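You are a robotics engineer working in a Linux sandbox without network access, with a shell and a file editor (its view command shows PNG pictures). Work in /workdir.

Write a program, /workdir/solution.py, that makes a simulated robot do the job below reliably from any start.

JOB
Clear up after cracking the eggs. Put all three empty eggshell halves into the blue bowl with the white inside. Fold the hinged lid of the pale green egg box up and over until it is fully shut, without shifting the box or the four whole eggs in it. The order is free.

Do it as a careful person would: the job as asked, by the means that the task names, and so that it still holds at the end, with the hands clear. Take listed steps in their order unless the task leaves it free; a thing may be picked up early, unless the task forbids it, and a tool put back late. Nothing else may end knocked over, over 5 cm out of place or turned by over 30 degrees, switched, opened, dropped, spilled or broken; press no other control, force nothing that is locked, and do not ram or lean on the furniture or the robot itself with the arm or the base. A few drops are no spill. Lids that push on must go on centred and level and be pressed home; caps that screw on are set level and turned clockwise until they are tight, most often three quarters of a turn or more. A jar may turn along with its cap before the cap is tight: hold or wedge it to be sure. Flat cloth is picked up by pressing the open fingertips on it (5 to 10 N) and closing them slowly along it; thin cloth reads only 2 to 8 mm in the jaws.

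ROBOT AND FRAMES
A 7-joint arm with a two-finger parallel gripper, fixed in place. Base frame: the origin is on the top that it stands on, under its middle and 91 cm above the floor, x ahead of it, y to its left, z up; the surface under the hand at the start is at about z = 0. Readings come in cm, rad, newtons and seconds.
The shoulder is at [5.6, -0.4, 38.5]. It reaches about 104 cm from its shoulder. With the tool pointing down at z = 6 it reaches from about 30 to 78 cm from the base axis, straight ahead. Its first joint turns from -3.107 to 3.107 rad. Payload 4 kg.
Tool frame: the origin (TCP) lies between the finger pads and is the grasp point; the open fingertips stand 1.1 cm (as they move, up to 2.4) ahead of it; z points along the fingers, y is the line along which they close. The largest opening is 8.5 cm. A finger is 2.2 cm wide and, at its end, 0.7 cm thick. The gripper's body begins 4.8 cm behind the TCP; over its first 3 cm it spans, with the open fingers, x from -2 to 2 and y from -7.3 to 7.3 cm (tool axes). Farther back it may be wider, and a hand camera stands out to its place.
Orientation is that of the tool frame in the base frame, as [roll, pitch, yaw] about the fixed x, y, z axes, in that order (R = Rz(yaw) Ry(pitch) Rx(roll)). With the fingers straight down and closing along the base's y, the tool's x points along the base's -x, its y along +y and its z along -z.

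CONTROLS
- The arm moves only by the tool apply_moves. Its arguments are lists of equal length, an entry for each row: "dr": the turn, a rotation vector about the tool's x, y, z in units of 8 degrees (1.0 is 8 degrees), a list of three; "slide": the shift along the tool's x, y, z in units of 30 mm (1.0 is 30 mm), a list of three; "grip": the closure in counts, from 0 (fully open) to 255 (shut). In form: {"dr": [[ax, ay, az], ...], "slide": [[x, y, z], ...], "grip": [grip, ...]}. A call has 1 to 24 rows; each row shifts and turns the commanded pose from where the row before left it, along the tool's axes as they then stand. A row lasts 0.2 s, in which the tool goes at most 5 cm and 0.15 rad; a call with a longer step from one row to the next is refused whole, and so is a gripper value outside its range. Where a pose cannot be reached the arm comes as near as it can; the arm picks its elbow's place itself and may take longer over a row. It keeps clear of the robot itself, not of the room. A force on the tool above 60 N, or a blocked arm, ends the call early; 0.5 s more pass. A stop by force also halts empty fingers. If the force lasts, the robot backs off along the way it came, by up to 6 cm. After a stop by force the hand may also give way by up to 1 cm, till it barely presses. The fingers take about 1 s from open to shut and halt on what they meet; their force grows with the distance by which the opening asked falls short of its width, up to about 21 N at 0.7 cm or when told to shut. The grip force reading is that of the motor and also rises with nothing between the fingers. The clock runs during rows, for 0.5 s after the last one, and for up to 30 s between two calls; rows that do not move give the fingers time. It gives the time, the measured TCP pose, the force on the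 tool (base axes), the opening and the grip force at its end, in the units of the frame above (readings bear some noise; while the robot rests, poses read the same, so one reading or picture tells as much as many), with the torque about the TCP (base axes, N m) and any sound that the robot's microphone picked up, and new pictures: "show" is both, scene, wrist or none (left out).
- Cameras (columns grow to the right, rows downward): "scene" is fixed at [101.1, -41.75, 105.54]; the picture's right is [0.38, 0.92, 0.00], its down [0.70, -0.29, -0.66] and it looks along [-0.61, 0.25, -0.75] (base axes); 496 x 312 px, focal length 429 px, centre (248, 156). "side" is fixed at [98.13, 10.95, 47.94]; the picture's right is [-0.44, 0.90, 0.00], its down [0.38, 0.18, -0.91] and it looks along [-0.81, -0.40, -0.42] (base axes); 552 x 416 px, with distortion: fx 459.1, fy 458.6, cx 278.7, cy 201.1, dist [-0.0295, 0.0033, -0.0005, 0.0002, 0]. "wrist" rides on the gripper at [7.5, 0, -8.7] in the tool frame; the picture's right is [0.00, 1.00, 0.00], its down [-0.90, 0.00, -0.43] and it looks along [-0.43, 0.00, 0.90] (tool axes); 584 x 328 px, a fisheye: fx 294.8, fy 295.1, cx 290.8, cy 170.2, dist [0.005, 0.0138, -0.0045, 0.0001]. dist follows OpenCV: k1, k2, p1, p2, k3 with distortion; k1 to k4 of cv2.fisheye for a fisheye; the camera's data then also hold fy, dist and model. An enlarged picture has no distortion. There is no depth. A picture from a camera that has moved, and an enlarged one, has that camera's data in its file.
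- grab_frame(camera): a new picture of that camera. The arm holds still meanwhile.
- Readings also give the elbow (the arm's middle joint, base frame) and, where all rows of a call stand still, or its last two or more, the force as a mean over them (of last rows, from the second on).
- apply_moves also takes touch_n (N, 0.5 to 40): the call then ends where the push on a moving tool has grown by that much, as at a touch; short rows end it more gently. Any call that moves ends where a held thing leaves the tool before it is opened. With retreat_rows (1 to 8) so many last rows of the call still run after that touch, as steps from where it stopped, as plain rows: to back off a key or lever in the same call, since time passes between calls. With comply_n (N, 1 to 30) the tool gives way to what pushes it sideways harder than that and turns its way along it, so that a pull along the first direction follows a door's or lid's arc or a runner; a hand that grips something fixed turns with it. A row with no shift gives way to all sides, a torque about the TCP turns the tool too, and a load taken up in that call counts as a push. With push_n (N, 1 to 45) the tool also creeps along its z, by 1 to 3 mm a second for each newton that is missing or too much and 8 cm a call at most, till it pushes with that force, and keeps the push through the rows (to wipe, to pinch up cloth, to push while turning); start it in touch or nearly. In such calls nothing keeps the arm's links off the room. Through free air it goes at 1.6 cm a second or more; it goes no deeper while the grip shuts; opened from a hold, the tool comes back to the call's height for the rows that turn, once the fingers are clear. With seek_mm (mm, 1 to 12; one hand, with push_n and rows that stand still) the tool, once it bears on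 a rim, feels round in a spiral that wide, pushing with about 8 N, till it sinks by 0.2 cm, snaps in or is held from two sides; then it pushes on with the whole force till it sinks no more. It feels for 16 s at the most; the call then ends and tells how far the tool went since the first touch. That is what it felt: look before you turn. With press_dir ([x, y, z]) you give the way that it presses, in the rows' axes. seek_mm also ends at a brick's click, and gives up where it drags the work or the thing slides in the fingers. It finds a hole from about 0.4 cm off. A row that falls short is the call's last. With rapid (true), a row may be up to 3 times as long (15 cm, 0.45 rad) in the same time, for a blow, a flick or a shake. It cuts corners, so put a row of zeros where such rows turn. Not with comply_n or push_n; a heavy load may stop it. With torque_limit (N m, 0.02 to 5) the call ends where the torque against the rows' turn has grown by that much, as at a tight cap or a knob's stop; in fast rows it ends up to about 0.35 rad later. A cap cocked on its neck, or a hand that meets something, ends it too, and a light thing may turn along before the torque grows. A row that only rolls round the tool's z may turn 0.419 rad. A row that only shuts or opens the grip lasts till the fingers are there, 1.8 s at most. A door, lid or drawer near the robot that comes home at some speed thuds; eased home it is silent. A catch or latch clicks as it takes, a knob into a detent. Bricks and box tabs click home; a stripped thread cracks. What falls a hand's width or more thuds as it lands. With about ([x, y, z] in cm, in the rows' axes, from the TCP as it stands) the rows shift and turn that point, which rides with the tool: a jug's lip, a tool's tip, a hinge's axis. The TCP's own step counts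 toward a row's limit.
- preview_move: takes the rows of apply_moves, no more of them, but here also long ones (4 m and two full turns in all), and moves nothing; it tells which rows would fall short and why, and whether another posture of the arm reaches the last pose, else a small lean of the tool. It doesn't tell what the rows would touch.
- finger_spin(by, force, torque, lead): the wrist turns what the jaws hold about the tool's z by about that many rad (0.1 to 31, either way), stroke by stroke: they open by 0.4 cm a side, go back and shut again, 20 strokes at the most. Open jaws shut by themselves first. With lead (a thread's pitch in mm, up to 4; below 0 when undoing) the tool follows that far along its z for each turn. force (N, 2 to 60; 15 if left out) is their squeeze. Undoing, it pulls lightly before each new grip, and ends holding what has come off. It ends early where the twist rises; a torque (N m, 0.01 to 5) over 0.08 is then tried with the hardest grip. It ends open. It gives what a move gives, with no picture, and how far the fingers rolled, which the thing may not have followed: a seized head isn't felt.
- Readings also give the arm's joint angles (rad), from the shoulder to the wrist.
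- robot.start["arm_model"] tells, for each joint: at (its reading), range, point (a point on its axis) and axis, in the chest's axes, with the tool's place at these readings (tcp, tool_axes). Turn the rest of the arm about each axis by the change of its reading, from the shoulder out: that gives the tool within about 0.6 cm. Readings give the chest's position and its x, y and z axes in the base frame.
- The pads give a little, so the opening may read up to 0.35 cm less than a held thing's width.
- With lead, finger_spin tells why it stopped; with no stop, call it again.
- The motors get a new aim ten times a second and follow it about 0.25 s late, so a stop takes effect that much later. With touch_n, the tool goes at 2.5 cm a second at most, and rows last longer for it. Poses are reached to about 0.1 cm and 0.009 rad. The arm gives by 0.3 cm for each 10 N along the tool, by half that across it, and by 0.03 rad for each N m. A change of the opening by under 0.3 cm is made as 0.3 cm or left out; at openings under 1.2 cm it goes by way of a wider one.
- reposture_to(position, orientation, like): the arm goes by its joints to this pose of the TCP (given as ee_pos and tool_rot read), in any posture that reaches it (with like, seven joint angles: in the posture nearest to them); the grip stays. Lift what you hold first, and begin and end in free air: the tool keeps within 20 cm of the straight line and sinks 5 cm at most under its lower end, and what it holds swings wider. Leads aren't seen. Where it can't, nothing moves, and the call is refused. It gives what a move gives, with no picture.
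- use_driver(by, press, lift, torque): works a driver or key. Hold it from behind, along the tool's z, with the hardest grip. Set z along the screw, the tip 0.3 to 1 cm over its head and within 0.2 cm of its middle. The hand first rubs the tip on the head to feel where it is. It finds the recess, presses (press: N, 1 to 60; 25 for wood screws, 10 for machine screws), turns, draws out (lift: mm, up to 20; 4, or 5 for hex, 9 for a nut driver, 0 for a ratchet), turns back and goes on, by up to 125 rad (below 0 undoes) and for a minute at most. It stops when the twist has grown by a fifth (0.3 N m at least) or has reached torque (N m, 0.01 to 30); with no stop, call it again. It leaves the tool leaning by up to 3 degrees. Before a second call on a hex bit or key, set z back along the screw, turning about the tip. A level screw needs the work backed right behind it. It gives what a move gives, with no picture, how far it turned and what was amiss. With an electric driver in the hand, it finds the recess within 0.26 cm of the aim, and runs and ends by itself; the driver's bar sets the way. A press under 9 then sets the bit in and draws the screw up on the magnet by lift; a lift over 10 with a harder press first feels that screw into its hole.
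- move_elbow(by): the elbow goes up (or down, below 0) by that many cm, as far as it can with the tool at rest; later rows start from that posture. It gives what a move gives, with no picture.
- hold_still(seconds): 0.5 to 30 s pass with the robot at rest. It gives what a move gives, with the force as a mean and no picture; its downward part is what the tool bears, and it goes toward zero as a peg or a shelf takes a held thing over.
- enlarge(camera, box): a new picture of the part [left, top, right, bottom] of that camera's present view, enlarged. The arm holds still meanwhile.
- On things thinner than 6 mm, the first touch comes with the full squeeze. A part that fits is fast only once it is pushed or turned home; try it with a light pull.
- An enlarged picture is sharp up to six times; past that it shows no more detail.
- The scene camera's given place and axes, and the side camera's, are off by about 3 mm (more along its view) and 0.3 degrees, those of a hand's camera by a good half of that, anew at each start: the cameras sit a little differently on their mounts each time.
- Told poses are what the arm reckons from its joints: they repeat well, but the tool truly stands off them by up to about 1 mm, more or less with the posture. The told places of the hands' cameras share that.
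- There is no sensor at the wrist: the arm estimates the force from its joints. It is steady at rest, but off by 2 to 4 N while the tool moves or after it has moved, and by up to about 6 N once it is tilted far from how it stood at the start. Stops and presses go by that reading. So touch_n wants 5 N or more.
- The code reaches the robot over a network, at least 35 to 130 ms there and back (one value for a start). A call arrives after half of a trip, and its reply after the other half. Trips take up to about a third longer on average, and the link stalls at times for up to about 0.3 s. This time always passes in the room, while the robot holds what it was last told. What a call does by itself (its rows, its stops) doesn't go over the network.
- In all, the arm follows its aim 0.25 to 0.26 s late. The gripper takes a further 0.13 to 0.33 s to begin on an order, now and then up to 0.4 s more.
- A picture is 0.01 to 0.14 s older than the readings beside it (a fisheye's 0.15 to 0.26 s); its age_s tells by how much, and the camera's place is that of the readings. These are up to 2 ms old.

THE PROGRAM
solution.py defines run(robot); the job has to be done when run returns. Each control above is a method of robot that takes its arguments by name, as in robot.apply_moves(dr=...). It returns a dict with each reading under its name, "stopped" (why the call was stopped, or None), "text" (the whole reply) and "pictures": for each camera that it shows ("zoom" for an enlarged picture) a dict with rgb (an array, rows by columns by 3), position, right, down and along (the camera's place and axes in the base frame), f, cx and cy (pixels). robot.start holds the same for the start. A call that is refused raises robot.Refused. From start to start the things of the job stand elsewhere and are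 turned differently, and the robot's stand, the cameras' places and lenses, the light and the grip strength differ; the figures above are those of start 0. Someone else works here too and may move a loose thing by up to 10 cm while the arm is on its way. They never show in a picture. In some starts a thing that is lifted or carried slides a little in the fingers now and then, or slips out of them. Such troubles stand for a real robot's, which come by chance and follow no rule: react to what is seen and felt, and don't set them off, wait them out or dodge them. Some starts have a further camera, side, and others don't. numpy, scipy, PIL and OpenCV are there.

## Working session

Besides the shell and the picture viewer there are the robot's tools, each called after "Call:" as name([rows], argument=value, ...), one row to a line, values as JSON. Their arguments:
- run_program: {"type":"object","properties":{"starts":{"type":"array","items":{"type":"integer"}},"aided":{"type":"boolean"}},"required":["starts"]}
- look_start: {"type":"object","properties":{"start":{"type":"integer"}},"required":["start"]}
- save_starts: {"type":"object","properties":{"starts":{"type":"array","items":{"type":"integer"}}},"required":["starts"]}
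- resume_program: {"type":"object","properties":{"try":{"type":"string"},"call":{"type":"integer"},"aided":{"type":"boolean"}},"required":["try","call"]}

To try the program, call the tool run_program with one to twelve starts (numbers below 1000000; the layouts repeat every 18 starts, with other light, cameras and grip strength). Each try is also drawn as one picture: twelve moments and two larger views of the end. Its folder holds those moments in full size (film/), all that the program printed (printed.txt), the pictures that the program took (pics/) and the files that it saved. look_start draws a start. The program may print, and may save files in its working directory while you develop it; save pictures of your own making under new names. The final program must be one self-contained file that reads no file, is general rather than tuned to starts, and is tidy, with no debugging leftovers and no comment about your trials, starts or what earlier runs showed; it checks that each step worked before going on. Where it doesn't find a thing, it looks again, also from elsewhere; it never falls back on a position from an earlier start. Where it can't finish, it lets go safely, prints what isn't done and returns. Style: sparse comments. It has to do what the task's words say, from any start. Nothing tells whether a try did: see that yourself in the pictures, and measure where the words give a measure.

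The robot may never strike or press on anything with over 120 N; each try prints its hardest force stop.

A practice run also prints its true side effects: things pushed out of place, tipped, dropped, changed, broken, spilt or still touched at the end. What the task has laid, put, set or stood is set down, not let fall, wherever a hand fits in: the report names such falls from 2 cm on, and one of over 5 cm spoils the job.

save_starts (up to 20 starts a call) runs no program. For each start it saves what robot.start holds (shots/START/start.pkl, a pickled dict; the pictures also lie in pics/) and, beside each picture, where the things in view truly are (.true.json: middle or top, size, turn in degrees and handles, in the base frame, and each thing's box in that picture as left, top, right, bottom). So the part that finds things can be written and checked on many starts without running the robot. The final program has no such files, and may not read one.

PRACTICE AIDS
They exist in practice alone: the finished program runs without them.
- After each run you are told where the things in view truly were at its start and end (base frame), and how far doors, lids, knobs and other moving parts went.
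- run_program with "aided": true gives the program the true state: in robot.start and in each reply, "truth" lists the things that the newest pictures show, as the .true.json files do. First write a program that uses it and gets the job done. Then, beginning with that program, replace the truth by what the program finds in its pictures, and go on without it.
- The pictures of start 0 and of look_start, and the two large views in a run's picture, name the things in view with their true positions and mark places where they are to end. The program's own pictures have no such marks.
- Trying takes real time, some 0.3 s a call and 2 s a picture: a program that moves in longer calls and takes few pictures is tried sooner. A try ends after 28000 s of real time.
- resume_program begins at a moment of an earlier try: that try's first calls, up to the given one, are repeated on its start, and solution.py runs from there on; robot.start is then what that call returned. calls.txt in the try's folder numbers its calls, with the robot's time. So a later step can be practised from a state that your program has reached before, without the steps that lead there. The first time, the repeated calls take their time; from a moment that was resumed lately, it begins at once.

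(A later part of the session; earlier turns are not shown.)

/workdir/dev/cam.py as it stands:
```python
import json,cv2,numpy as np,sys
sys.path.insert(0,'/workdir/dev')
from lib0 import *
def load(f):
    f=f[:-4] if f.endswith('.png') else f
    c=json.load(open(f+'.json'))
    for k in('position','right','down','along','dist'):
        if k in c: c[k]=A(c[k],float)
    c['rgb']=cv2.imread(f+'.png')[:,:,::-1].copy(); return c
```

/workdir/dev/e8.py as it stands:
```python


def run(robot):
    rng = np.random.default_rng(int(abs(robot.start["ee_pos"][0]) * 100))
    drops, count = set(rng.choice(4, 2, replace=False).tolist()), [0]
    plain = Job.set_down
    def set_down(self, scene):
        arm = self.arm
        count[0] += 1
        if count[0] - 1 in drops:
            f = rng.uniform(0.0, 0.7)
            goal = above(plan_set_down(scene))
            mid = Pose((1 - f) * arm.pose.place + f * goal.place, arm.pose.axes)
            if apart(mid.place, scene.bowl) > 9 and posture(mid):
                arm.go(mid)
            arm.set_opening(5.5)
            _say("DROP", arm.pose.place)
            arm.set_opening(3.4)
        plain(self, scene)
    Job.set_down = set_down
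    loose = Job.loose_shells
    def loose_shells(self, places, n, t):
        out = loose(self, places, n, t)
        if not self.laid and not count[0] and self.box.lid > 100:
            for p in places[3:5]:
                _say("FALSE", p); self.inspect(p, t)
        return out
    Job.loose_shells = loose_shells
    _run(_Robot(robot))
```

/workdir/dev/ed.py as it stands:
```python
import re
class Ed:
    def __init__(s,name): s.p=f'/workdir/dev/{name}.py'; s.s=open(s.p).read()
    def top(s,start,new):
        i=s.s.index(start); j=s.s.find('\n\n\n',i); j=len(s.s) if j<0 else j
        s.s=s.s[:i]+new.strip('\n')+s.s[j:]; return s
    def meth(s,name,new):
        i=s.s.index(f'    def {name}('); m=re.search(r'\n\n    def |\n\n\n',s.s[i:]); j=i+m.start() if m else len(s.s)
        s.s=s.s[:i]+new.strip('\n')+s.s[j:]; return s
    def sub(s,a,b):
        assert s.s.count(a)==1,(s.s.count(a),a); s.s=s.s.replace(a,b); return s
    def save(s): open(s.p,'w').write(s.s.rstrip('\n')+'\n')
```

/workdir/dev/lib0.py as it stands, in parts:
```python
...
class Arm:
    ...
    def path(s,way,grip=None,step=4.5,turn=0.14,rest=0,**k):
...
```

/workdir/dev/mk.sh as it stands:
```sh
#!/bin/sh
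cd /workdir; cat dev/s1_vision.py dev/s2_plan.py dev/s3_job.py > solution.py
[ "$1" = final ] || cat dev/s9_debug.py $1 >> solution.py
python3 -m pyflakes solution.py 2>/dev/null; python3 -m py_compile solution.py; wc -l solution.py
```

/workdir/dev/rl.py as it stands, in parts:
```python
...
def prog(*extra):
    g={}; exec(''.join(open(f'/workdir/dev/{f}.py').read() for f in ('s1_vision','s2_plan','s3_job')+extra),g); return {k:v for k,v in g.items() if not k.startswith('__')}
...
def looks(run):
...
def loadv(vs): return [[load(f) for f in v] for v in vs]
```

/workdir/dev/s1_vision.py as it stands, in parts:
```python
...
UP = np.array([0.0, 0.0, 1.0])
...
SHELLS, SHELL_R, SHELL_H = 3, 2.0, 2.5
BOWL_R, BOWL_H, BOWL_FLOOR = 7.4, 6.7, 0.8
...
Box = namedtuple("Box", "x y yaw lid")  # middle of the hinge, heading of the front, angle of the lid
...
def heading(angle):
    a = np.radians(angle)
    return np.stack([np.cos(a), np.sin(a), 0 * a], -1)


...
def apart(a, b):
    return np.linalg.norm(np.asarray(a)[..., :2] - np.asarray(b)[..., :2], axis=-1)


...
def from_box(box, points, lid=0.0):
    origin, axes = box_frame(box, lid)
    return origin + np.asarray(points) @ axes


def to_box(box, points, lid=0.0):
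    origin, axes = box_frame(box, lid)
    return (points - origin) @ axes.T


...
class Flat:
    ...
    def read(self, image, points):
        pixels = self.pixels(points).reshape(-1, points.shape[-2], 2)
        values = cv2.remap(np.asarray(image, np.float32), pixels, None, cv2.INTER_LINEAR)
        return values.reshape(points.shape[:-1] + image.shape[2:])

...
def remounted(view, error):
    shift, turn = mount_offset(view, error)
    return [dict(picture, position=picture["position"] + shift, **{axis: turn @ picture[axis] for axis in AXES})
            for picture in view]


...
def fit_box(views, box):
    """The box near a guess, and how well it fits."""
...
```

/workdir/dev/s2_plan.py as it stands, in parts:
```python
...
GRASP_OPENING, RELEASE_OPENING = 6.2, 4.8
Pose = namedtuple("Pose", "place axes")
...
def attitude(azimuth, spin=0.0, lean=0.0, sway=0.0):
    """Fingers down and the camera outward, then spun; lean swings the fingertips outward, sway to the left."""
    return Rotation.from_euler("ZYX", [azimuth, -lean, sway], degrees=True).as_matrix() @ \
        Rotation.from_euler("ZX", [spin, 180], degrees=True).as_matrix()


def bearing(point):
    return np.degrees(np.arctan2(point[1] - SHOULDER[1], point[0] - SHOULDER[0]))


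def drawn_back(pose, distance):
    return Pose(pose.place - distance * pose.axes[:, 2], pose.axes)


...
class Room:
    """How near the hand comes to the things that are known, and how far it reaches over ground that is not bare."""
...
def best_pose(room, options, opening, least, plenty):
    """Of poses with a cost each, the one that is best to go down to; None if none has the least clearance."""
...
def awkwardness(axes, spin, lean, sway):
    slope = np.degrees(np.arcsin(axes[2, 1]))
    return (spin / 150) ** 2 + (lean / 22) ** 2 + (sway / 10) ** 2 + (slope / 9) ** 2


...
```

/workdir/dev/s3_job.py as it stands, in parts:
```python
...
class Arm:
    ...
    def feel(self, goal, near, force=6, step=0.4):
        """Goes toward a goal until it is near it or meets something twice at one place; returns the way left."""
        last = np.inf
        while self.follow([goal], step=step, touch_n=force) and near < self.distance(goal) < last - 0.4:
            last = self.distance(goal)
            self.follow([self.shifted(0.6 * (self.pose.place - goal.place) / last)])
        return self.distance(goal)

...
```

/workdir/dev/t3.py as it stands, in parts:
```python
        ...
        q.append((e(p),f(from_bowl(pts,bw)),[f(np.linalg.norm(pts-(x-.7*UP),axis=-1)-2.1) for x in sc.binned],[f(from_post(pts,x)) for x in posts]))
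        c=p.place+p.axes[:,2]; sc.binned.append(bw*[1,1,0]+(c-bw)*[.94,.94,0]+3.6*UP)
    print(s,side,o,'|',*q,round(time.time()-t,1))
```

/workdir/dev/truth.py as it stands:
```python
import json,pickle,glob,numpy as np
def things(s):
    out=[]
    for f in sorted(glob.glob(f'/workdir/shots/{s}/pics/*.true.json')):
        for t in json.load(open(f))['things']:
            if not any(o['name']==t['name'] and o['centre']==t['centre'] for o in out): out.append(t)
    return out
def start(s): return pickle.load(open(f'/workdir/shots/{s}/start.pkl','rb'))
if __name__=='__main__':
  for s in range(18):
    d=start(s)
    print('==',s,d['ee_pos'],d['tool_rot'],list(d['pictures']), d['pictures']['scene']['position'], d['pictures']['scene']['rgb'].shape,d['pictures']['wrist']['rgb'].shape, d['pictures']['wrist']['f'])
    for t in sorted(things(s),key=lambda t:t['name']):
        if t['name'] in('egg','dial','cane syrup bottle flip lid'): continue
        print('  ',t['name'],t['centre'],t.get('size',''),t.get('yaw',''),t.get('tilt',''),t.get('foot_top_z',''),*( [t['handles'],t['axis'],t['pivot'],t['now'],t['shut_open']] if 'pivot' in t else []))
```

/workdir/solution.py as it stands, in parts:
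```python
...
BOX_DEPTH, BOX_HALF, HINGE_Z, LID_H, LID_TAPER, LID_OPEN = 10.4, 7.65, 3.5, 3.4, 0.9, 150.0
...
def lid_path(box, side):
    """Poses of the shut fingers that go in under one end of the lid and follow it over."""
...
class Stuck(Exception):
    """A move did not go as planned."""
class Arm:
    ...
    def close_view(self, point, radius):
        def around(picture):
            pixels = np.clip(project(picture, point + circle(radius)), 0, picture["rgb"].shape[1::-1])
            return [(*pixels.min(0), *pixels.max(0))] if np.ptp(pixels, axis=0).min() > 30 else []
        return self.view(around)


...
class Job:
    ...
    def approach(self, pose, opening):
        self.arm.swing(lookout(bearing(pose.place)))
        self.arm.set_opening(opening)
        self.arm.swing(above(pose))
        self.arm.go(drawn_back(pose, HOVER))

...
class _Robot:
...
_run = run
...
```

View /workdir/dev/v.png

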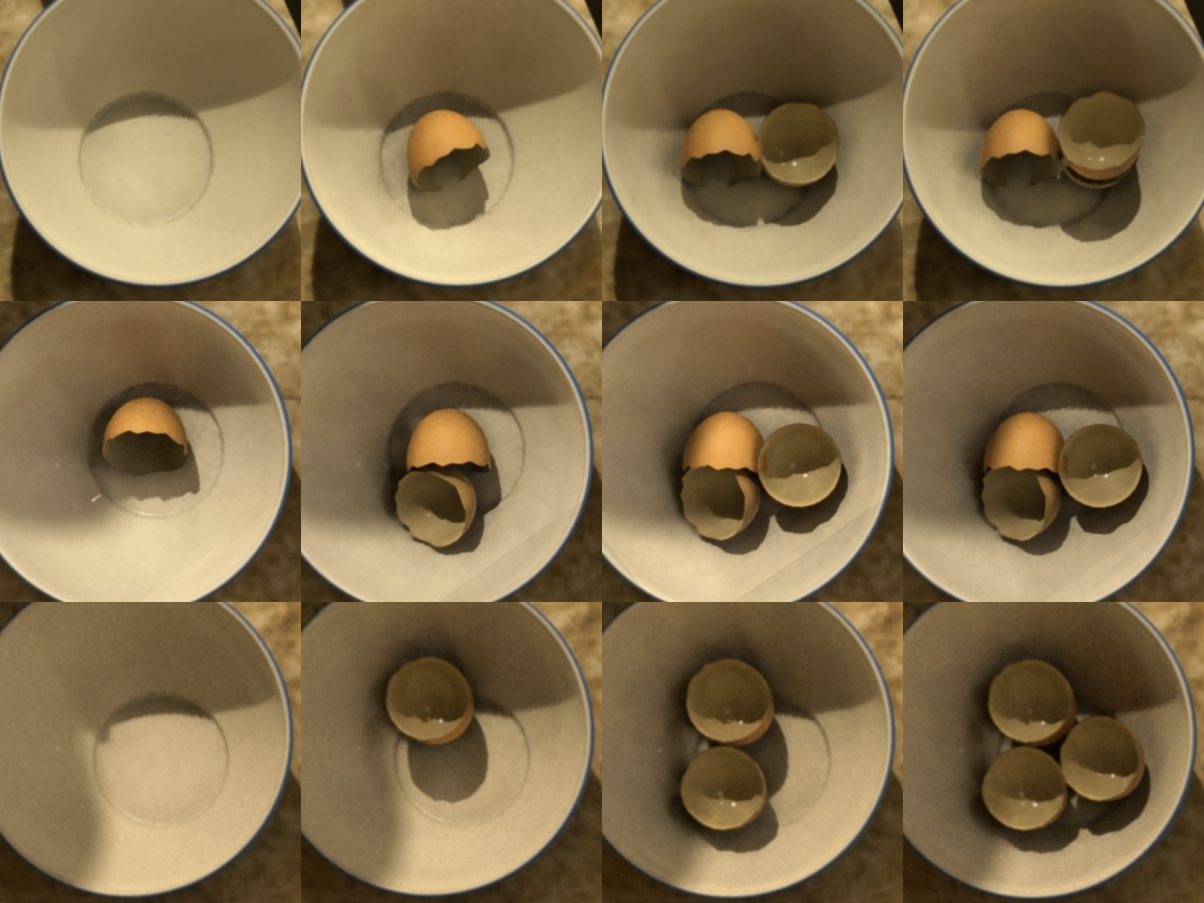

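```bash
cd /workdir/dev; cat > /tmp/e.py <<'EOF'
import sys; sys.path.insert(0,'/workdir/dev')
from ed import Ed
e=Ed('s2_plan')
e.sub('GRASP_OPENING, RELEASE_OPENING = 6.2, 4.8','GRASP_OPENING, RELEASE_OPENING = 6.2, 4.8\nFOOT = 3.3  # from the grasp point to the foot of a held shell')
e.top('def plan_set_down','''
def plan_set_down(scene):
    """A pose that stands the shell on one of three evenly spaced spots of the bowl's floor, clear of the others."""
    angles, to_come = np.arange(-180, 180, 5), max(0, SHELLS - 1 - len(scene.binned))
    # Only the last shell may stand at the foot of the wall, as the others keep it from toppling inward.
    spots = scene.bowl * [1, 1, 0] + (2.35 if to_come else 2.6) * heading(bearing(scene.bowl) + angles) + BOWL_FLOOR * UP
    crowding = sum((16 * np.maximum(0, 4.6 - apart(spots, shell)) ** 2 for shell in scene.binned), np.zeros(len(spots)))
    # On the far side the wrist cannot turn the camera inward, so that it has to overhang the bowl.
    later = np.sort([np.roll(crowding + 3 * (abs(angles) < 35), third * len(angles) // 3) for third in (1, 2)], 0)
    options = []
    for angle, spot, cost in zip(angles, spots, crowding + later[:to_come].sum(0)):
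        for (spin, overhang), lean in product(((angle % 360 - 180, 0), (angle, 3)), range(-24, 1, 4)):
            axes = attitude(bearing(scene.bowl), spin, lean)
            options.append((drawn_back(Pose(spot, axes), FOOT), cost + overhang + awkwardness(axes, spin, 2 * lean, 0)))
    return best_pose(Room(scene, scene.binned, scene.box), options, RELEASE_OPENING, -3.0, 0.0)
''')
e.save()
e=Ed('s3_job')
e.sub('''        others += unseen[:max(0, len(self.laid) - len(others))]
''','''        others += unseen[:max(0, len(self.laid) - len(others))]
        self.laid = [other - scene.bowl for other in others[:len(self.laid)]]
''')
e.sub('''arm.feel(pose, 0.6), drawn_back(pose, -1).place
''','''arm.feel(pose, 0.6), drawn_back(pose, -FOOT).place + SHELL_H * UP
''')
e.sub("# where shells were laid, from the bowl's middle","# where the shells that were laid lie, from the bowl's middle")
e.save()
EOF
python /tmp/e.py; sed -i 's/c=p.place+p.axes\[:,2\]; sc.binned.append(bw\*\[1,1,0\]+(c-bw)\*\[.94,.94,0\]+3.6\*UP)/c=p.place+FOOT*p.axes[:,2]; sc.binned.append(c*[1,1,0]+3.6*UP)/; s/print(s,side,o,/print(s,/' t3.py; python t3.py
```

```text
0 | ((0, 0, 0), 0.1, [], [9.5, 10.8]) ((128, 0, 0), 0.1, [0.6], [8.0, 11.0]) ((-119, 0, 0), 0.0, [0.4, 0.6], [9.4, 10.7]) 2.2
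1 | ((0, 0, 0), 0.1, [], [5.9, 7.3]) ((127, 0, 0), 0.1, [0.6], [4.7, 7.3]) ((-118, 0, 0), 0.0, [0.4, 0.6], [5.8, 7.2]) 2.0
2 | ((0, 0, 0), 0.1, [], []) ((128, 0, 0), 0.1, [0.6], []) ((-119, 0, 0), 0.0, [0.4, 0.6], []) 2.0
3 | ((0, -4, 0), 0.2, [], []) ((129, 0, 0), 0.1, [0.6], []) ((-120, 0, 0), 0.0, [0.4, 0.6], []) 2.0
4 | ((0, 0, 0), 0.1, [], []) ((-128, 0, 0), 0.1, [0.6], []) ((118, 0, 0), 0.0, [0.4, 0.6], []) 1.9
5 | ((0, 0, 0), 0.1, [], [8.6, 11.4]) ((-128, 0, 0), 0.1, [0.6], [8.1, 11.8]) ((119, 0, 0), 0.0, [0.4, 0.6], [8.6, 11.4]) 1.9
6 | ((0, -4, 0), 0.2, [], [6.0, 12.3]) ((129, 0, 0), 0.1, [0.6], [7.0, 12.8]) ((-120, 0, 0), 0.0, [0.4, 0.6], [6.7, 13.0]) 1.9
7 | ((0, 0, 0), 0.1, [], [9.9, 9.5]) ((128, 0, 0), 0.1, [0.6], [7.6, 10.0]) ((-118, 0, 0), 0.0, [0.4, 0.6], [10.3, 9.5]) 2.0
8 | ((0, 0, 0), 0.1, [], []) ((-128, 0, 0), 0.1, [0.6], []) ((119, 0, 0), 0.0, [0.4, 0.6], []) 2.0
9 | ((0, -4, 0), 0.2, [], [12.2, 15.6]) ((-129, 0, 0), 0.1, [0.6], [12.9, 17.2]) ((120, 0, 0), 0.0, [0.4, 0.6], [12.9, 16.7]) 2.0
10 | ((0, 0, 0), 0.1, [], [5.9, 7.3]) ((127, 0, 0), 0.1, [0.6], [4.7, 7.3]) ((-118, 0, 0), 0.0, [0.4, 0.6], [5.8, 7.2]) 2.0
11 | ((0, 0, 0), 0.1, [], []) ((-128, 0, 0), 0.1, [0.6], []) ((119, 0, 0), 0.0, [0.4, 0.6], []) 2.0
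12 | ((0, -8, 0), 0.3, [], []) ((-129, 0, 0), 0.1, [0.6], []) ((125, 0, 0), 0.0, [0.6, 0.4], []) 2.0
13 | ((0, 0, 0), 0.1, [], [10.4, 11.8]) ((-128, 0, 0), 0.1, [0.6], [9.9, 12.2]) ((119, 0, 0), 0.0, [0.4, 0.6], [10.2, 11.8]) 2.0
14 | ((0, 0, 0), 0.1, [], []) ((-128, 0, 0), 0.1, [0.6], []) ((119, 0, 0), 0.0, [0.4, 0.6], []) 2.0
15 | ((0, 0, 0), 0.1, [], []) ((128, 0, 0), 0.1, [0.6], []) ((-118, 0, 0), 0.0, [0.4, 0.6], []) 1.9
16 | ((0, 0, 0), 0.1, [], [10.5, 7.9]) ((128, 0, 0), 0.1, [0.6], [7.7, 8.0]) ((-119, 0, 0), 0.0, [0.4, 0.6], [10.3, 8.0]) 2.0
17 | ((0, -4, 0), 0.2, [], []) ((129, 0, 0), 0.1, [0.6], []) ((-120, 0, 0), 0.0, [0.4, 0.6], []) 2.0
```

```bash
cd /workdir; dev/mk.sh
```

```text
955 solution.py
```

Call:
run_program(starts=[9000,9015,9003,9006,9007,9016])

```text
start 9000: the program ran to its end; ended at 451 s after 383 calls; force stops 0; side effects: none; picture: runs/028_start9000/film.png
truly, at the start (base frame, cm): egg shell middle [53.5, -3.0, 3.7], turned 89.0 degrees; egg bowl middle [21.1, -23.4, 3.4], turned 89.0 degrees; egg shell middle [17.5, -12.2, 1.3], turned 98.0 degrees; egg shell middle [34.7, -11.6, 1.4], turned -18.0 degrees; egg box lid middle [39.8, -24.0, 4.1], turned to 150.0 degrees (shut 0.0, open 150.0); cane syrup bottle flip lid middle [20.4, -42.0, 17.1], turned to -0.0 degrees (shut 0.0, open 150.0); measuring jug middle [34.0, -45.0, 7.3], turned 20.0 degrees; egg middle [48.5, -29.1, 3.2], turned 144.0 degrees; egg middle [48.5, -24.0, 3.1], turned -95.0 degrees; cane syrup bottle middle [20.5, -42.0, 8.3], turned -100.0 degrees; egg middle [53.4, -29.1, 3.1], turned 85.0 degrees; egg middle [53.5, -24.0, 3.2], turned -155.0 degrees; egg box middle [51.0, -24.0, 1.7], turned 90.0 degrees; dial middle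 [52.0, -42.0, 4.8], turned to 0.0 degrees (shut 0.0, open 355.0); kitchen timer middle [52.0, -42.0, 1.7], turned -150.0 degrees; kitchen roll middle [24.0, -59.0, 11.5], turned 180.0 degrees
truly, at the end (base frame, cm): egg shell middle [19.2, -22.0, 2.3], turned 59.0 degrees; egg bowl middle [21.1, -23.4, 3.4], turned 89.0 degrees; egg shell middle [23.2, -23.1, 2.2], turned 16.0 degrees; egg shell middle [20.5, -25.8, 2.3], turned 80.0 degrees; egg box lid middle [51.0, -24.0, 5.9], turned to -0.0 degrees (shut 0.0, open 150.0); waffle iron lid middle [55.0, 21.5, 19.5], turned to 122.0 degrees (shut 0.0, open 122.0); dishcloth middle [49.8, 10.1, 2.8], its own corners [[57.8, 17.1, 2.5], [42.8, 17.8, 2.5], [42.4, 17.2, 3.1], [57.5, 16.9, 3.1]], 53% lying open; paper towel middle [32.9, 23.3, 0.0], its own corners [[38.5, 38.2, 0.0], [23.7, 36.2, 0.0], [27.3, 8.5, 0.0], [42.2, 10.5, 0.0]], 100% lying open; cutting board middle [51.5, 3.8, 1.1], turned 178.0 degrees; batter ladle middle [20.3, 23.5, 3.0], turned -90.0 degrees
truly, parts that move: egg box lid turns from 0 (shut) to 150 (open) degrees: 150 at the start, -0 to 150 on the way, -0 at the end; cane syrup bottle flip lid turns from 0 (shut) to 150 (open) degrees: -0 at the start, -0 to -0 on the way, -0 at the end; dial turns from 0 (shut) to 355 (open) degrees: 0 at the start, 0 to 0 on the way, 0 at the end; waffle iron lid turns from 0 (shut) to 122 (open) degrees: 122 at the start, 122 to 122 on the way, 122 at the end
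The shells are in the bowl and the egg box is shut.

start 9015: the program ran to its end; ended at 436 s after 382 calls; force stops 0; side effects: none; picture: runs/028_start9015/film.png
truly, at the start (base frame, cm): egg shell middle [48.3, -8.8, 3.7], turned 93.0 degrees; egg bowl middle [17.0, -32.0, 3.4], turned 180.0 degrees; egg shell middle [13.7, -10.9, 1.3], turned 109.0 degrees; egg shell middle [30.2, -18.4, 1.4], turned 138.0 degrees; egg box lid middle [34.8, -29.0, 4.1], turned to 150.0 degrees (shut 0.0, open 150.0); cane syrup bottle flip lid middle [15.4, -47.0, 17.1], turned to -0.0 degrees (shut 0.0, open 150.0); kitchen roll middle [19.0, -64.0, 11.5], turned 180.0 degrees; cane syrup bottle middle [15.5, -47.0, 8.3], turned -100.0 degrees; measuring jug middle [29.0, -50.0, 7.3], turned 20.0 degrees; lid middle [44.0, -65.0, 9.5], turned -170.0 degrees; dial middle [47.0, -47.0, 4.8], turned to 0.0 degrees (shut 0.0, open 355.0); baking powder tin middle [44.0, -65.0, 5.0], turned -170.0 degrees; kitchen timer middle [47.0, -47.0, 1.7], turned -150.0 degrees; egg middle [43.5, -34.1, 3.2], turned 144.0 degrees; egg middle [43.5, -29.0, 3.1], turned -95.0 degrees; egg middle [48.4, -34.1, 3.1], turned 85.0 degrees
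truly, at the end (base frame, cm): egg shell middle [17.3, -29.6, 2.3], turned -26.0 degrees; egg bowl middle [17.0, -32.0, 3.4], turned -180.0 degrees; egg shell middle [14.8, -32.6, 2.1], turned 173.0 degrees; egg shell middle [19.3, -33.1, 2.2], turned -30.0 degrees; egg box lid middle [46.0, -29.0, 5.9], turned to -0.0 degrees (shut 0.0, open 150.0); cane syrup bottle flip lid middle [15.4, -47.0, 17.1], turned to -0.0 degrees (shut 0.0, open 150.0); cane syrup bottle middle [15.5, -47.0, 8.3], turned -100.0 degrees
truly, parts that move: egg box lid turns from 0 (shut) to 150 (open) degrees: 150 at the start, -0 to 150 on the way, -0 at the end; cane syrup bottle flip lid turns from 0 (shut) to 150 (open) degrees: -0 at the start, -0 to -0 on the way, -0 at the end; dial turns from 0 (shut) to 355 (open) degrees: 0 at the start, 0 to 0 on the way, 0 at the end; waffle iron lid turns from 0 (shut) to 122 (open) degrees: 122 at the start, 122 to 122 on the way, 122 at the end
The shells are in the bowl and the egg box is shut.

start 9003: the program ran to its end; ended at 468 s after 384 calls; force stops 0; side effects: none; picture: runs/028_start9003/film.png
truly, at the start (base frame, cm): egg shell middle [43.8, -4.4, 3.7], turned -118.0 degrees; egg bowl middle [15.1, -23.3, 3.4], turned -137.0 degrees; egg shell middle [17.6, 3.5, 1.3], turned 4.0 degrees; egg shell middle [16.1, -5.3, 1.4], turned -83.0 degrees; egg box lid middle [39.8, -24.0, 4.1], turned to 150.0 degrees (shut 0.0, open 150.0); egg middle [48.5, -24.0, 3.1], turned -95.0 degrees; egg middle [53.5, -24.0, 3.2], turned -155.0 degrees; egg middle [48.5, -29.1, 3.2], turned 144.0 degrees; egg box middle [51.0, -24.0, 1.7], turned 90.0 degrees; egg middle [53.4, -29.1, 3.1], turned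 85.0 degrees; dial middle [52.0, -42.0, 4.8], turned to 0.0 degrees (shut 0.0, open 355.0); cane syrup bottle flip lid middle [20.4, -42.0, 17.1], turned to -0.0 degrees (shut 0.0, open 150.0); kitchen timer middle [52.0, -42.0, 1.7], turned -150.0 degrees; measuring jug middle [34.0, -45.0, 7.3], turned 20.0 degrees; cutting board middle [51.5, 3.8, 1.1], turned 178.0 degrees; waffle iron plug middle [76.5, -14.7, 6.2], turned 180.0 degrees
truly, at the end (base frame, cm): egg shell middle [14.4, -21.0, 2.3], turned -124.0 degrees; egg bowl middle [15.1, -23.3, 3.4], turned -137.0 degrees; egg shell middle [16.8, -24.2, 2.2], turned -174.0 degrees; egg shell middle [13.2, -24.6, 2.3], turned -30.0 degrees; egg box lid middle [51.0, -24.0, 5.9], turned to -0.0 degrees (shut 0.0, open 150.0); waffle iron lid middle [55.0, 21.5, 19.5], turned to 122.0 degrees (shut 0.0, open 122.0); dishcloth middle [49.8, 10.1, 2.8], its own corners [[57.8, 17.1, 2.5], [42.8, 17.8, 2.5], [42.4, 17.2, 3.1], [57.5, 16.9, 3.1]], 53% lying open; paper towel middle [32.9, 23.3, 0.0], its own corners [[38.5, 38.2, 0.0], [23.7, 36.2, 0.0], [27.3, 8.5, 0.0], [42.2, 10.5, 0.0]], 100% lying open; cutting board middle [51.5, 3.8, 1.1], turned 178.0 degrees; batter ladle middle [20.3, 23.5, 3.0], turned -90.0 degrees
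truly, parts that move: egg box lid turns from 0 (shut) to 150 (open) degrees: 150 at the start, -0 to 150 on the way, -0 at the end; dial turns from 0 (shut) to 355 (open) degrees: 0 at the start, 0 to 0 on the way, 0 at the end; cane syrup bottle flip lid turns from 0 (shut) to 150 (open) degrees: -0 at the start, -0 to -0 on the way, -0 at the end; waffle iron lid turns from 0 (shut) to 122 (open) degrees: 122 at the start, 122 to 122 on the way, 122 at the end
The shells are in the bowl and the egg box is shut.

start 9006: the program ran to its end; ended at 447 s after 383 calls; force stops 0; side effects: none; picture: runs/028_start9006/film.png
truly, at the start (base frame, cm): egg shell middle [42.2, -7.0, 3.7], turned -100.0 degrees; egg bowl middle [11.4, -25.0, 3.4], turned -164.0 degrees; egg shell middle [16.8, -3.9, 1.3], turned -161.0 degrees; egg shell middle [17.6, 5.2, 1.4], turned -60.0 degrees; egg box lid middle [34.8, -24.0, 4.1], turned to 150.0 degrees (shut 0.0, open 150.0); egg middle [48.5, -24.0, 3.2], turned -155.0 degrees; egg middle [43.5, -24.0, 3.1], turned -95.0 degrees; egg middle [48.4, -29.1, 3.1], turned 85.0 degrees; egg box middle [46.0, -24.0, 1.7], turned 90.0 degrees; egg middle [43.5, -29.1, 3.2], turned 144.0 degrees; waffle iron plug middle [71.5, -14.7, 6.2], turned 180.0 degrees; dial middle [47.0, -42.0, 4.8], turned to 0.0 degrees (shut 0.0, open 355.0); kitchen timer middle [47.0, -42.0, 1.7], turned -150.0 degrees; cutting board middle [46.5, 3.8, 1.1], turned 178.0 degrees; measuring jug middle [29.0, -45.0, 7.3], turned 20.0 degrees; dishcloth middle [44.8, 10.1, 2.8], its own corners [[52.8, 17.1, 2.5], [37.8, 17.8, 2.5], [37.4, 17.2, 3.1], [52.5, 16.9, 3.1]], 53% lying open
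truly, at the end (base frame, cm): egg shell middle [11.3, -22.9, 2.3], turned -164.0 degrees; egg bowl middle [11.4, -25.0, 3.4], turned -164.0 degrees; egg shell middle [12.9, -26.5, 2.1], turned 0.0 degrees; egg shell middle [9.1, -25.7, 2.3], turned -50.0 degrees; egg box lid middle [46.0, -24.1, 5.9], turned to -0.0 degrees (shut 0.0, open 150.0); waffle iron lid middle [50.0, 21.5, 19.5], turned to 122.0 degrees (shut 0.0, open 122.0); dishcloth middle [44.8, 10.1, 2.8], its own corners [[52.8, 17.1, 2.5], [37.8, 17.8, 2.5], [37.4, 17.2, 3.1], [52.5, 16.9, 3.1]], 53% lying open; cutting board middle [46.5, 3.8, 1.1], turned 178.0 degrees; paper towel middle [27.9, 23.3, 0.0], its own corners [[33.5, 38.2, 0.0], [18.7, 36.2, 0.0], [22.3, 8.5, 0.0], [37.2, 10.5, 0.0]], 100% lying open; batter ladle middle [15.3, 23.5, 3.0], turned -90.0 degrees
truly, parts that move: egg box lid turns from 0 (shut) to 150 (open) degrees: 150 at the start, -0 to 150 on the way, -0 at the end; dial turns from 0 (shut) to 355 (open) degrees: 0 at the start, 0 to 0 on the way, 0 at the end; cane syrup bottle flip lid turns from 0 (shut) to 150 (open) degrees: -0 at the start, -0 to -0 on the way, -0 at the end; waffle iron lid turns from 0 (shut) to 122 (open) degrees: 122 at the start, 122 to 122 on the way, 122 at the end
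The shells are in the bowl and the egg box is shut.

start 9007: the program ran to its end; ended at 472 s after 383 calls; force stops 0; side effects: none; picture: runs/028_start9007/film.png
truly, at the start (base frame, cm): egg shell middle [34.1, -44.9, 3.7], turned 49.0 degrees; egg bowl middle [0.0, -33.4, 3.4], turned -42.0 degrees; egg shell middle [5.3, -22.7, 1.3], turned -41.0 degrees; egg shell middle [18.1, -25.9, 1.4], turned 70.0 degrees; egg box lid middle [11.2, -45.2, 4.1], turned to 150.0 degrees (shut 0.0, open 150.0); waffle iron lid middle [54.1, -23.7, 19.5], turned to 122.0 degrees (shut 0.0, open 122.0); cutting board middle [39.1, -33.7, 1.1], turned 133.0 degrees; egg middle [17.3, -51.3, 3.1], turned -140.0 degrees; dishcloth middle [42.3, -28.1, 2.8], its own corners [[53.0, -28.8, 2.5], [42.8, -17.6, 2.5], [42.2, -17.8, 3.1], [52.6, -28.7, 3.1]], 53% lying open; egg middle [20.9, -54.8, 3.2], turned 160.0 degrees; egg box middle [19.1, -53.0, 1.7], turned 45.0 degrees; egg middle [13.7, -54.8, 3.2], turned 99.0 degrees; egg middle [17.3, -58.3, 3.1], turned 40.0 degrees
truly, at the end (base frame, cm): egg shell middle [0.4, -31.3, 2.3], turned 65.0 degrees; egg bowl middle [0.0, -33.4, 3.4], turned -42.0 degrees; egg shell middle [1.6, -35.0, 2.1], turned -156.0 degrees; egg shell middle [-2.5, -34.2, 2.2], turned 154.0 degrees; egg box lid middle [19.1, -53.1, 5.9], turned to -0.0 degrees (shut 0.0, open 150.0); batter bowl middle [51.8, 14.4, 4.5], turned 135.0 degrees; batter ladle middle [31.0, 2.3, 3.0], turned -135.0 degrees; paper towel middle [39.8, -6.8, 0.0], its own corners [[54.2, -0.2, 0.0], [42.3, 8.9, 0.0], [25.3, -13.3, 0.0], [37.2, -22.4, 0.0]], 100% lying open; waffle iron lid middle [54.1, -23.7, 19.5], turned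 to 122.0 degrees (shut 0.0, open 122.0)
truly, parts that move: egg box lid turns from 0 (shut) to 150 (open) degrees: 150 at the start, -0 to 150 on the way, -0 at the end; waffle iron lid turns from 0 (shut) to 122 (open) degrees: 122 at the start, 122 to 122 on the way, 122 at the end; cane syrup bottle flip lid turns from 0 (shut) to 150 (open) degrees: -0 at the start, -0 to -0 on the way, -0 at the end; dial turns from 0 (shut) to 355 (open) degrees: 0 at the start, 0 to 0 on the way, 0 at the end
The shells are in the bowl and the egg box is shut.

start 9016: the program ran to its end; ended at 467 s after 382 calls; force stops 0; side effects: none; picture: runs/028_start9016/film.png
truly, at the start (base frame, cm): egg shell middle [51.3, -7.7, 3.7], turned -83.0 degrees; egg bowl middle [27.2, -24.4, 3.4], turned -111.0 degrees; egg shell middle [36.9, -10.9, 1.3], turned 22.0 degrees; egg shell middle [23.9, -2.9, 1.4], turned 150.0 degrees; egg box lid middle [39.8, -24.0, 4.1], turned to 150.0 degrees (shut 0.0, open 150.0); cane syrup bottle flip lid middle [20.4, -42.0, 17.1], turned to -0.0 degrees (shut 0.0, open 150.0); egg middle [48.5, -24.0, 3.1], turned -95.0 degrees; egg middle [48.5, -29.1, 3.2], turned 144.0 degrees; egg middle [53.5, -24.0, 3.2], turned -155.0 degrees; egg box middle [51.0, -24.0, 1.7], turned 90.0 degrees; egg middle [53.4, -29.1, 3.1], turned 85.0 degrees; measuring jug middle [34.0, -45.0, 7.3], turned 20.0 degrees; cane syrup bottle middle [20.5, -42.0, 8.3], turned -100.0 degrees; dial middle [52.0, -42.0, 4.8], turned to 0.0 degrees (shut 0.0, open 355.0); kitchen timer middle [52.0, -42.0, 1.7], turned -150.0 degrees; kitchen roll middle [24.0, -59.0, 11.5], turned 180.0 degrees
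truly, at the end (base frame, cm): egg shell middle [26.1, -22.5, 2.3], turned -99.0 degrees; egg bowl middle [27.2, -24.4, 3.4], turned -111.0 degrees; egg shell middle [26.3, -26.8, 2.2], turned 114.0 degrees; egg shell middle [29.5, -24.3, 2.3], turned -22.0 degrees; egg box lid middle [51.0, -24.0, 5.9], turned to -0.0 degrees (shut 0.0, open 150.0); waffle iron lid middle [55.0, 21.5, 19.5], turned to 122.0 degrees (shut 0.0, open 122.0); dishcloth middle [49.8, 10.1, 2.8], its own corners [[57.8, 17.1, 2.5], [42.8, 17.8, 2.5], [42.4, 17.2, 3.1], [57.5, 16.9, 3.1]], 53% lying open; paper towel middle [32.9, 23.3, 0.0], its own corners [[38.5, 38.2, 0.0], [23.7, 36.2, 0.0], [27.3, 8.5, 0.0], [42.2, 10.5, 0.0]], 100% lying open; cutting board middle [51.5, 3.8, 1.1], turned 178.0 degrees; batter ladle middle [20.3, 23.5, 3.0], turned -90.0 degrees
truly, parts that move: egg box lid turns from 0 (shut) to 150 (open) degrees: 150 at the start, -0 to 150 on the way, -0 at the end; cane syrup bottle flip lid turns from 0 (shut) to 150 (open) degrees: -0 at the start, -0 to -0 on the way, -0 at the end; dial turns from 0 (shut) to 355 (open) degrees: 0 at the start, 0 to 0 on the way, 0 at the end; waffle iron lid turns from 0 (shut) to 122 (open) degrees: 122 at the start, 122 to 122 on the way, 122 at the end
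The shells are in the bowl and the egg box is shut.
```

```bash
cd /workdir/dev; cat > t25.py <<'EOF'
from rl import *
from multiprocessing import Pool
globals().update(prog())
def job(run):
    L=open(f'/workdir/runs/{run}/log.txt').read()
    e=np.array([float(x) for x in re.search(r'mount_error \[([^\]]*)\]',L)[1].split()])
    b=Box(*[float(x) for x in re.search(r'SCENE S box B\[([^\]]*)\]',L)[1].split()])
    v=[vs for k,vs,_ in looks(run) if k=='fit_box'][0]; V=[remounted(x,e) for x in loadv(v)]
    out=[]
    for d in ((0,0),(0,5),(0,-5),(5,0),(-5,0),(0,2),(0,-2),(2,0),(-2,0),(0,1),(0,-1)):
        p=from_box(b,(*d,0)); f,s=fit_box(V,b._replace(x=p[0],y=p[1])); out.append(s)
        if d==(0,0): off=to_box(b,np.array([f.x,f.y,0]))[:2], f.yaw-b.yaw
    return run,np.array(out),off
if __name__=='__main__':
    runs=[os.path.basename(d) for d in sorted(glob.glob('/workdir/runs/02[578]_*')) if 'fit_box' in open(d+'/log.txt').read() and not d.endswith(('5013','90003'))]
    for r,o,off in Pool(2).map(job,runs): print(r[4:].ljust(12),o,off[0],round(off[1],1))
EOF
python t25.py
```

```text
start123457  [0.64 0.42 0.3  0.28 0.29 0.36 0.24 0.16 0.15 0.64 0.51] [-0.08  0.17] 0.5
start2000    [0.67 0.4  0.34 0.3  0.26 0.33 0.26 0.18 0.14 0.67 0.59] [0.03 0.08] 0.3
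start3001    [0.56 0.35 0.3  0.24 0.26 0.29 0.28 0.16 0.17 0.51 0.56] [-0.09 -0.15] 0.3
start4010    [0.7  0.41 0.35 0.3  0.25 0.34 0.27 0.17 0.17 0.69 0.61] [-0.    0.08] 0.5
start6002    [0.69 0.43 0.31 0.29 0.26 0.35 0.24 0.17 0.17 0.69 0.57] [-0.05  0.17] 0.5
start654323  [0.69 0.43 0.35 0.29 0.26 0.35 0.23 0.16 0.19 0.7  0.59] [-0.11  0.09] 0.5
start7013    [0.67 0.41 0.34 0.28 0.27 0.33 0.26 0.17 0.18 0.66 0.61] [-0.    0.03] 0.5
start80021   [0.71 0.4  0.35 0.31 0.25 0.33 0.26 0.18 0.17 0.71 0.62] [-0.    0.08] 0.5
start7201    [0.66 0.41 0.33 0.27 0.27 0.33 0.25 0.15 0.15 0.66 0.63] [-0.08  0.05] 0.3
start9000    [0.67 0.41 0.34 0.3  0.26 0.22 0.28 0.07 0.18 0.54 0.68] [-0.12 -0.15] 0.3
start9009    [0.57 0.36 0.3  0.25 0.23 0.34 0.25 0.16 0.18 0.57 0.51] [-0.03  0.09] 0.2
start9010    [0.69 0.41 0.35 0.27 0.26 0.3  0.3  0.15 0.18 0.64 0.69] [-0.08 -0.08] 0.5
start9012    [0.67 0.4  0.33 0.29 0.26 0.32 0.26 0.16 0.15 0.68 0.59] [-0.05  0.09] 0.5
start9015    [0.63 0.4  0.3  0.25 0.25 0.37 0.24 0.17 0.17 0.64 0.54] [-0.17  0.12] 0.1
start9000    [0.67 0.4  0.34 0.3  0.26 0.27 0.3  0.06 0.19 0.55 0.67] [-0.12 -0.17] 0.5
start9003    [0.7  0.43 0.34 0.29 0.25 0.34 0.25 0.18 0.17 0.7  0.67] [0.   0.05] 0.5
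start9006    [0.63 0.42 0.3  0.26 0.27 0.35 0.25 0.2  0.14 0.63 0.56] [-0.08  0.15] 0.5
start9007    [0.56 0.36 0.31 0.27 0.27 0.46 0.28 0.17 0.27 0.56 0.54] [-0.01  0.34] -0.2
start9015    [0.65 0.4  0.31 0.25 0.24 0.34 0.24 0.18 0.17 0.64 0.6 ] [-0.12  0.05] 0.3
start9016    [0.62 0.42 0.32 0.27 0.24 0.26 0.33 0.18 0.14 0.51 0.61] [ 0.09 -0.28] 0.8
```

```bash
cd /workdir/dev; cat > /tmp/e.py <<'EOF'
import sys; sys.path.insert(0,'/workdir/dev')
from ed import Ed
e=Ed('s3_job')
e.sub('''        self.box, self.lid_tries = None, 0
''','''        self.box, self.doubted_box, self.lid_tries = None, None, 0
''')
e.sub('''    def shut_lid(self, box, side):
        arm = self.arm
        self.approach(lid_path(box, side)[0], 0.2)
        if box.lid == LID_OPEN and fit_box([arm.close_view(from_box(box, (0, 0, 0)), 13)], box)[1] < 0.38:
            raise Stuck("the egg box is not where it was")
        path = lid_path(box, side)
''','''    def check_box(self, box):
        """One close view may call for a new survey, but does not overrule two that agree."""
        if box.lid == LID_OPEN and not (self.doubted_box and apart(self.doubted_box, box) < 0.5):
            near, fit = fit_box([self.arm.close_view(from_box(box, (0, 0, 0)), 13)], box)
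            if fit < 0.48 or apart(near, box) > 0.6:
                self.doubted_box = box
                raise Stuck("the egg box is not where it was")

    def shut_lid(self, box, side):
        arm, path = self.arm, lid_path(box, side)
        self.approach(path[0], 0.2)
        self.check_box(box)
''')
e.save()
EOF
python /tmp/e.py
python - <<'EOF'
s=open('/workdir/dev/e8.py').read()
s=s[:s.index('    loose = Job.loose_shells')]+'    _run(_Robot(robot))\n'
s=s.replace("set(rng.choice(4, 2, replace=False).tolist())","{int(rng.integers(3))}")
open('/workdir/dev/e8.py','w').write(s)
EOF
cat e8.py; cd ..; dev/mk.sh dev/e8.py
```

```text
def run(robot):
    rng = np.random.default_rng(int(abs(robot.start["ee_pos"][0]) * 100))
    drops, count = {int(rng.integers(3))}, [0]
    plain = Job.set_down
    def set_down(self, scene):
        arm = self.arm
        count[0] += 1
        if count[0] - 1 in drops:
            f = rng.uniform(0.0, 0.7)
            goal = above(plan_set_down(scene))
            mid = Pose((1 - f) * arm.pose.place + f * goal.place, arm.pose.axes)
            if apart(mid.place, scene.bowl) > 9 and posture(mid):
                arm.go(mid)
            arm.set_opening(5.5)
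            _say("DROP", arm.pose.place)
            arm.set_opening(3.4)
        plain(self, scene)
    Job.set_down = set_down
    _run(_Robot(robot))
982 solution.py
```

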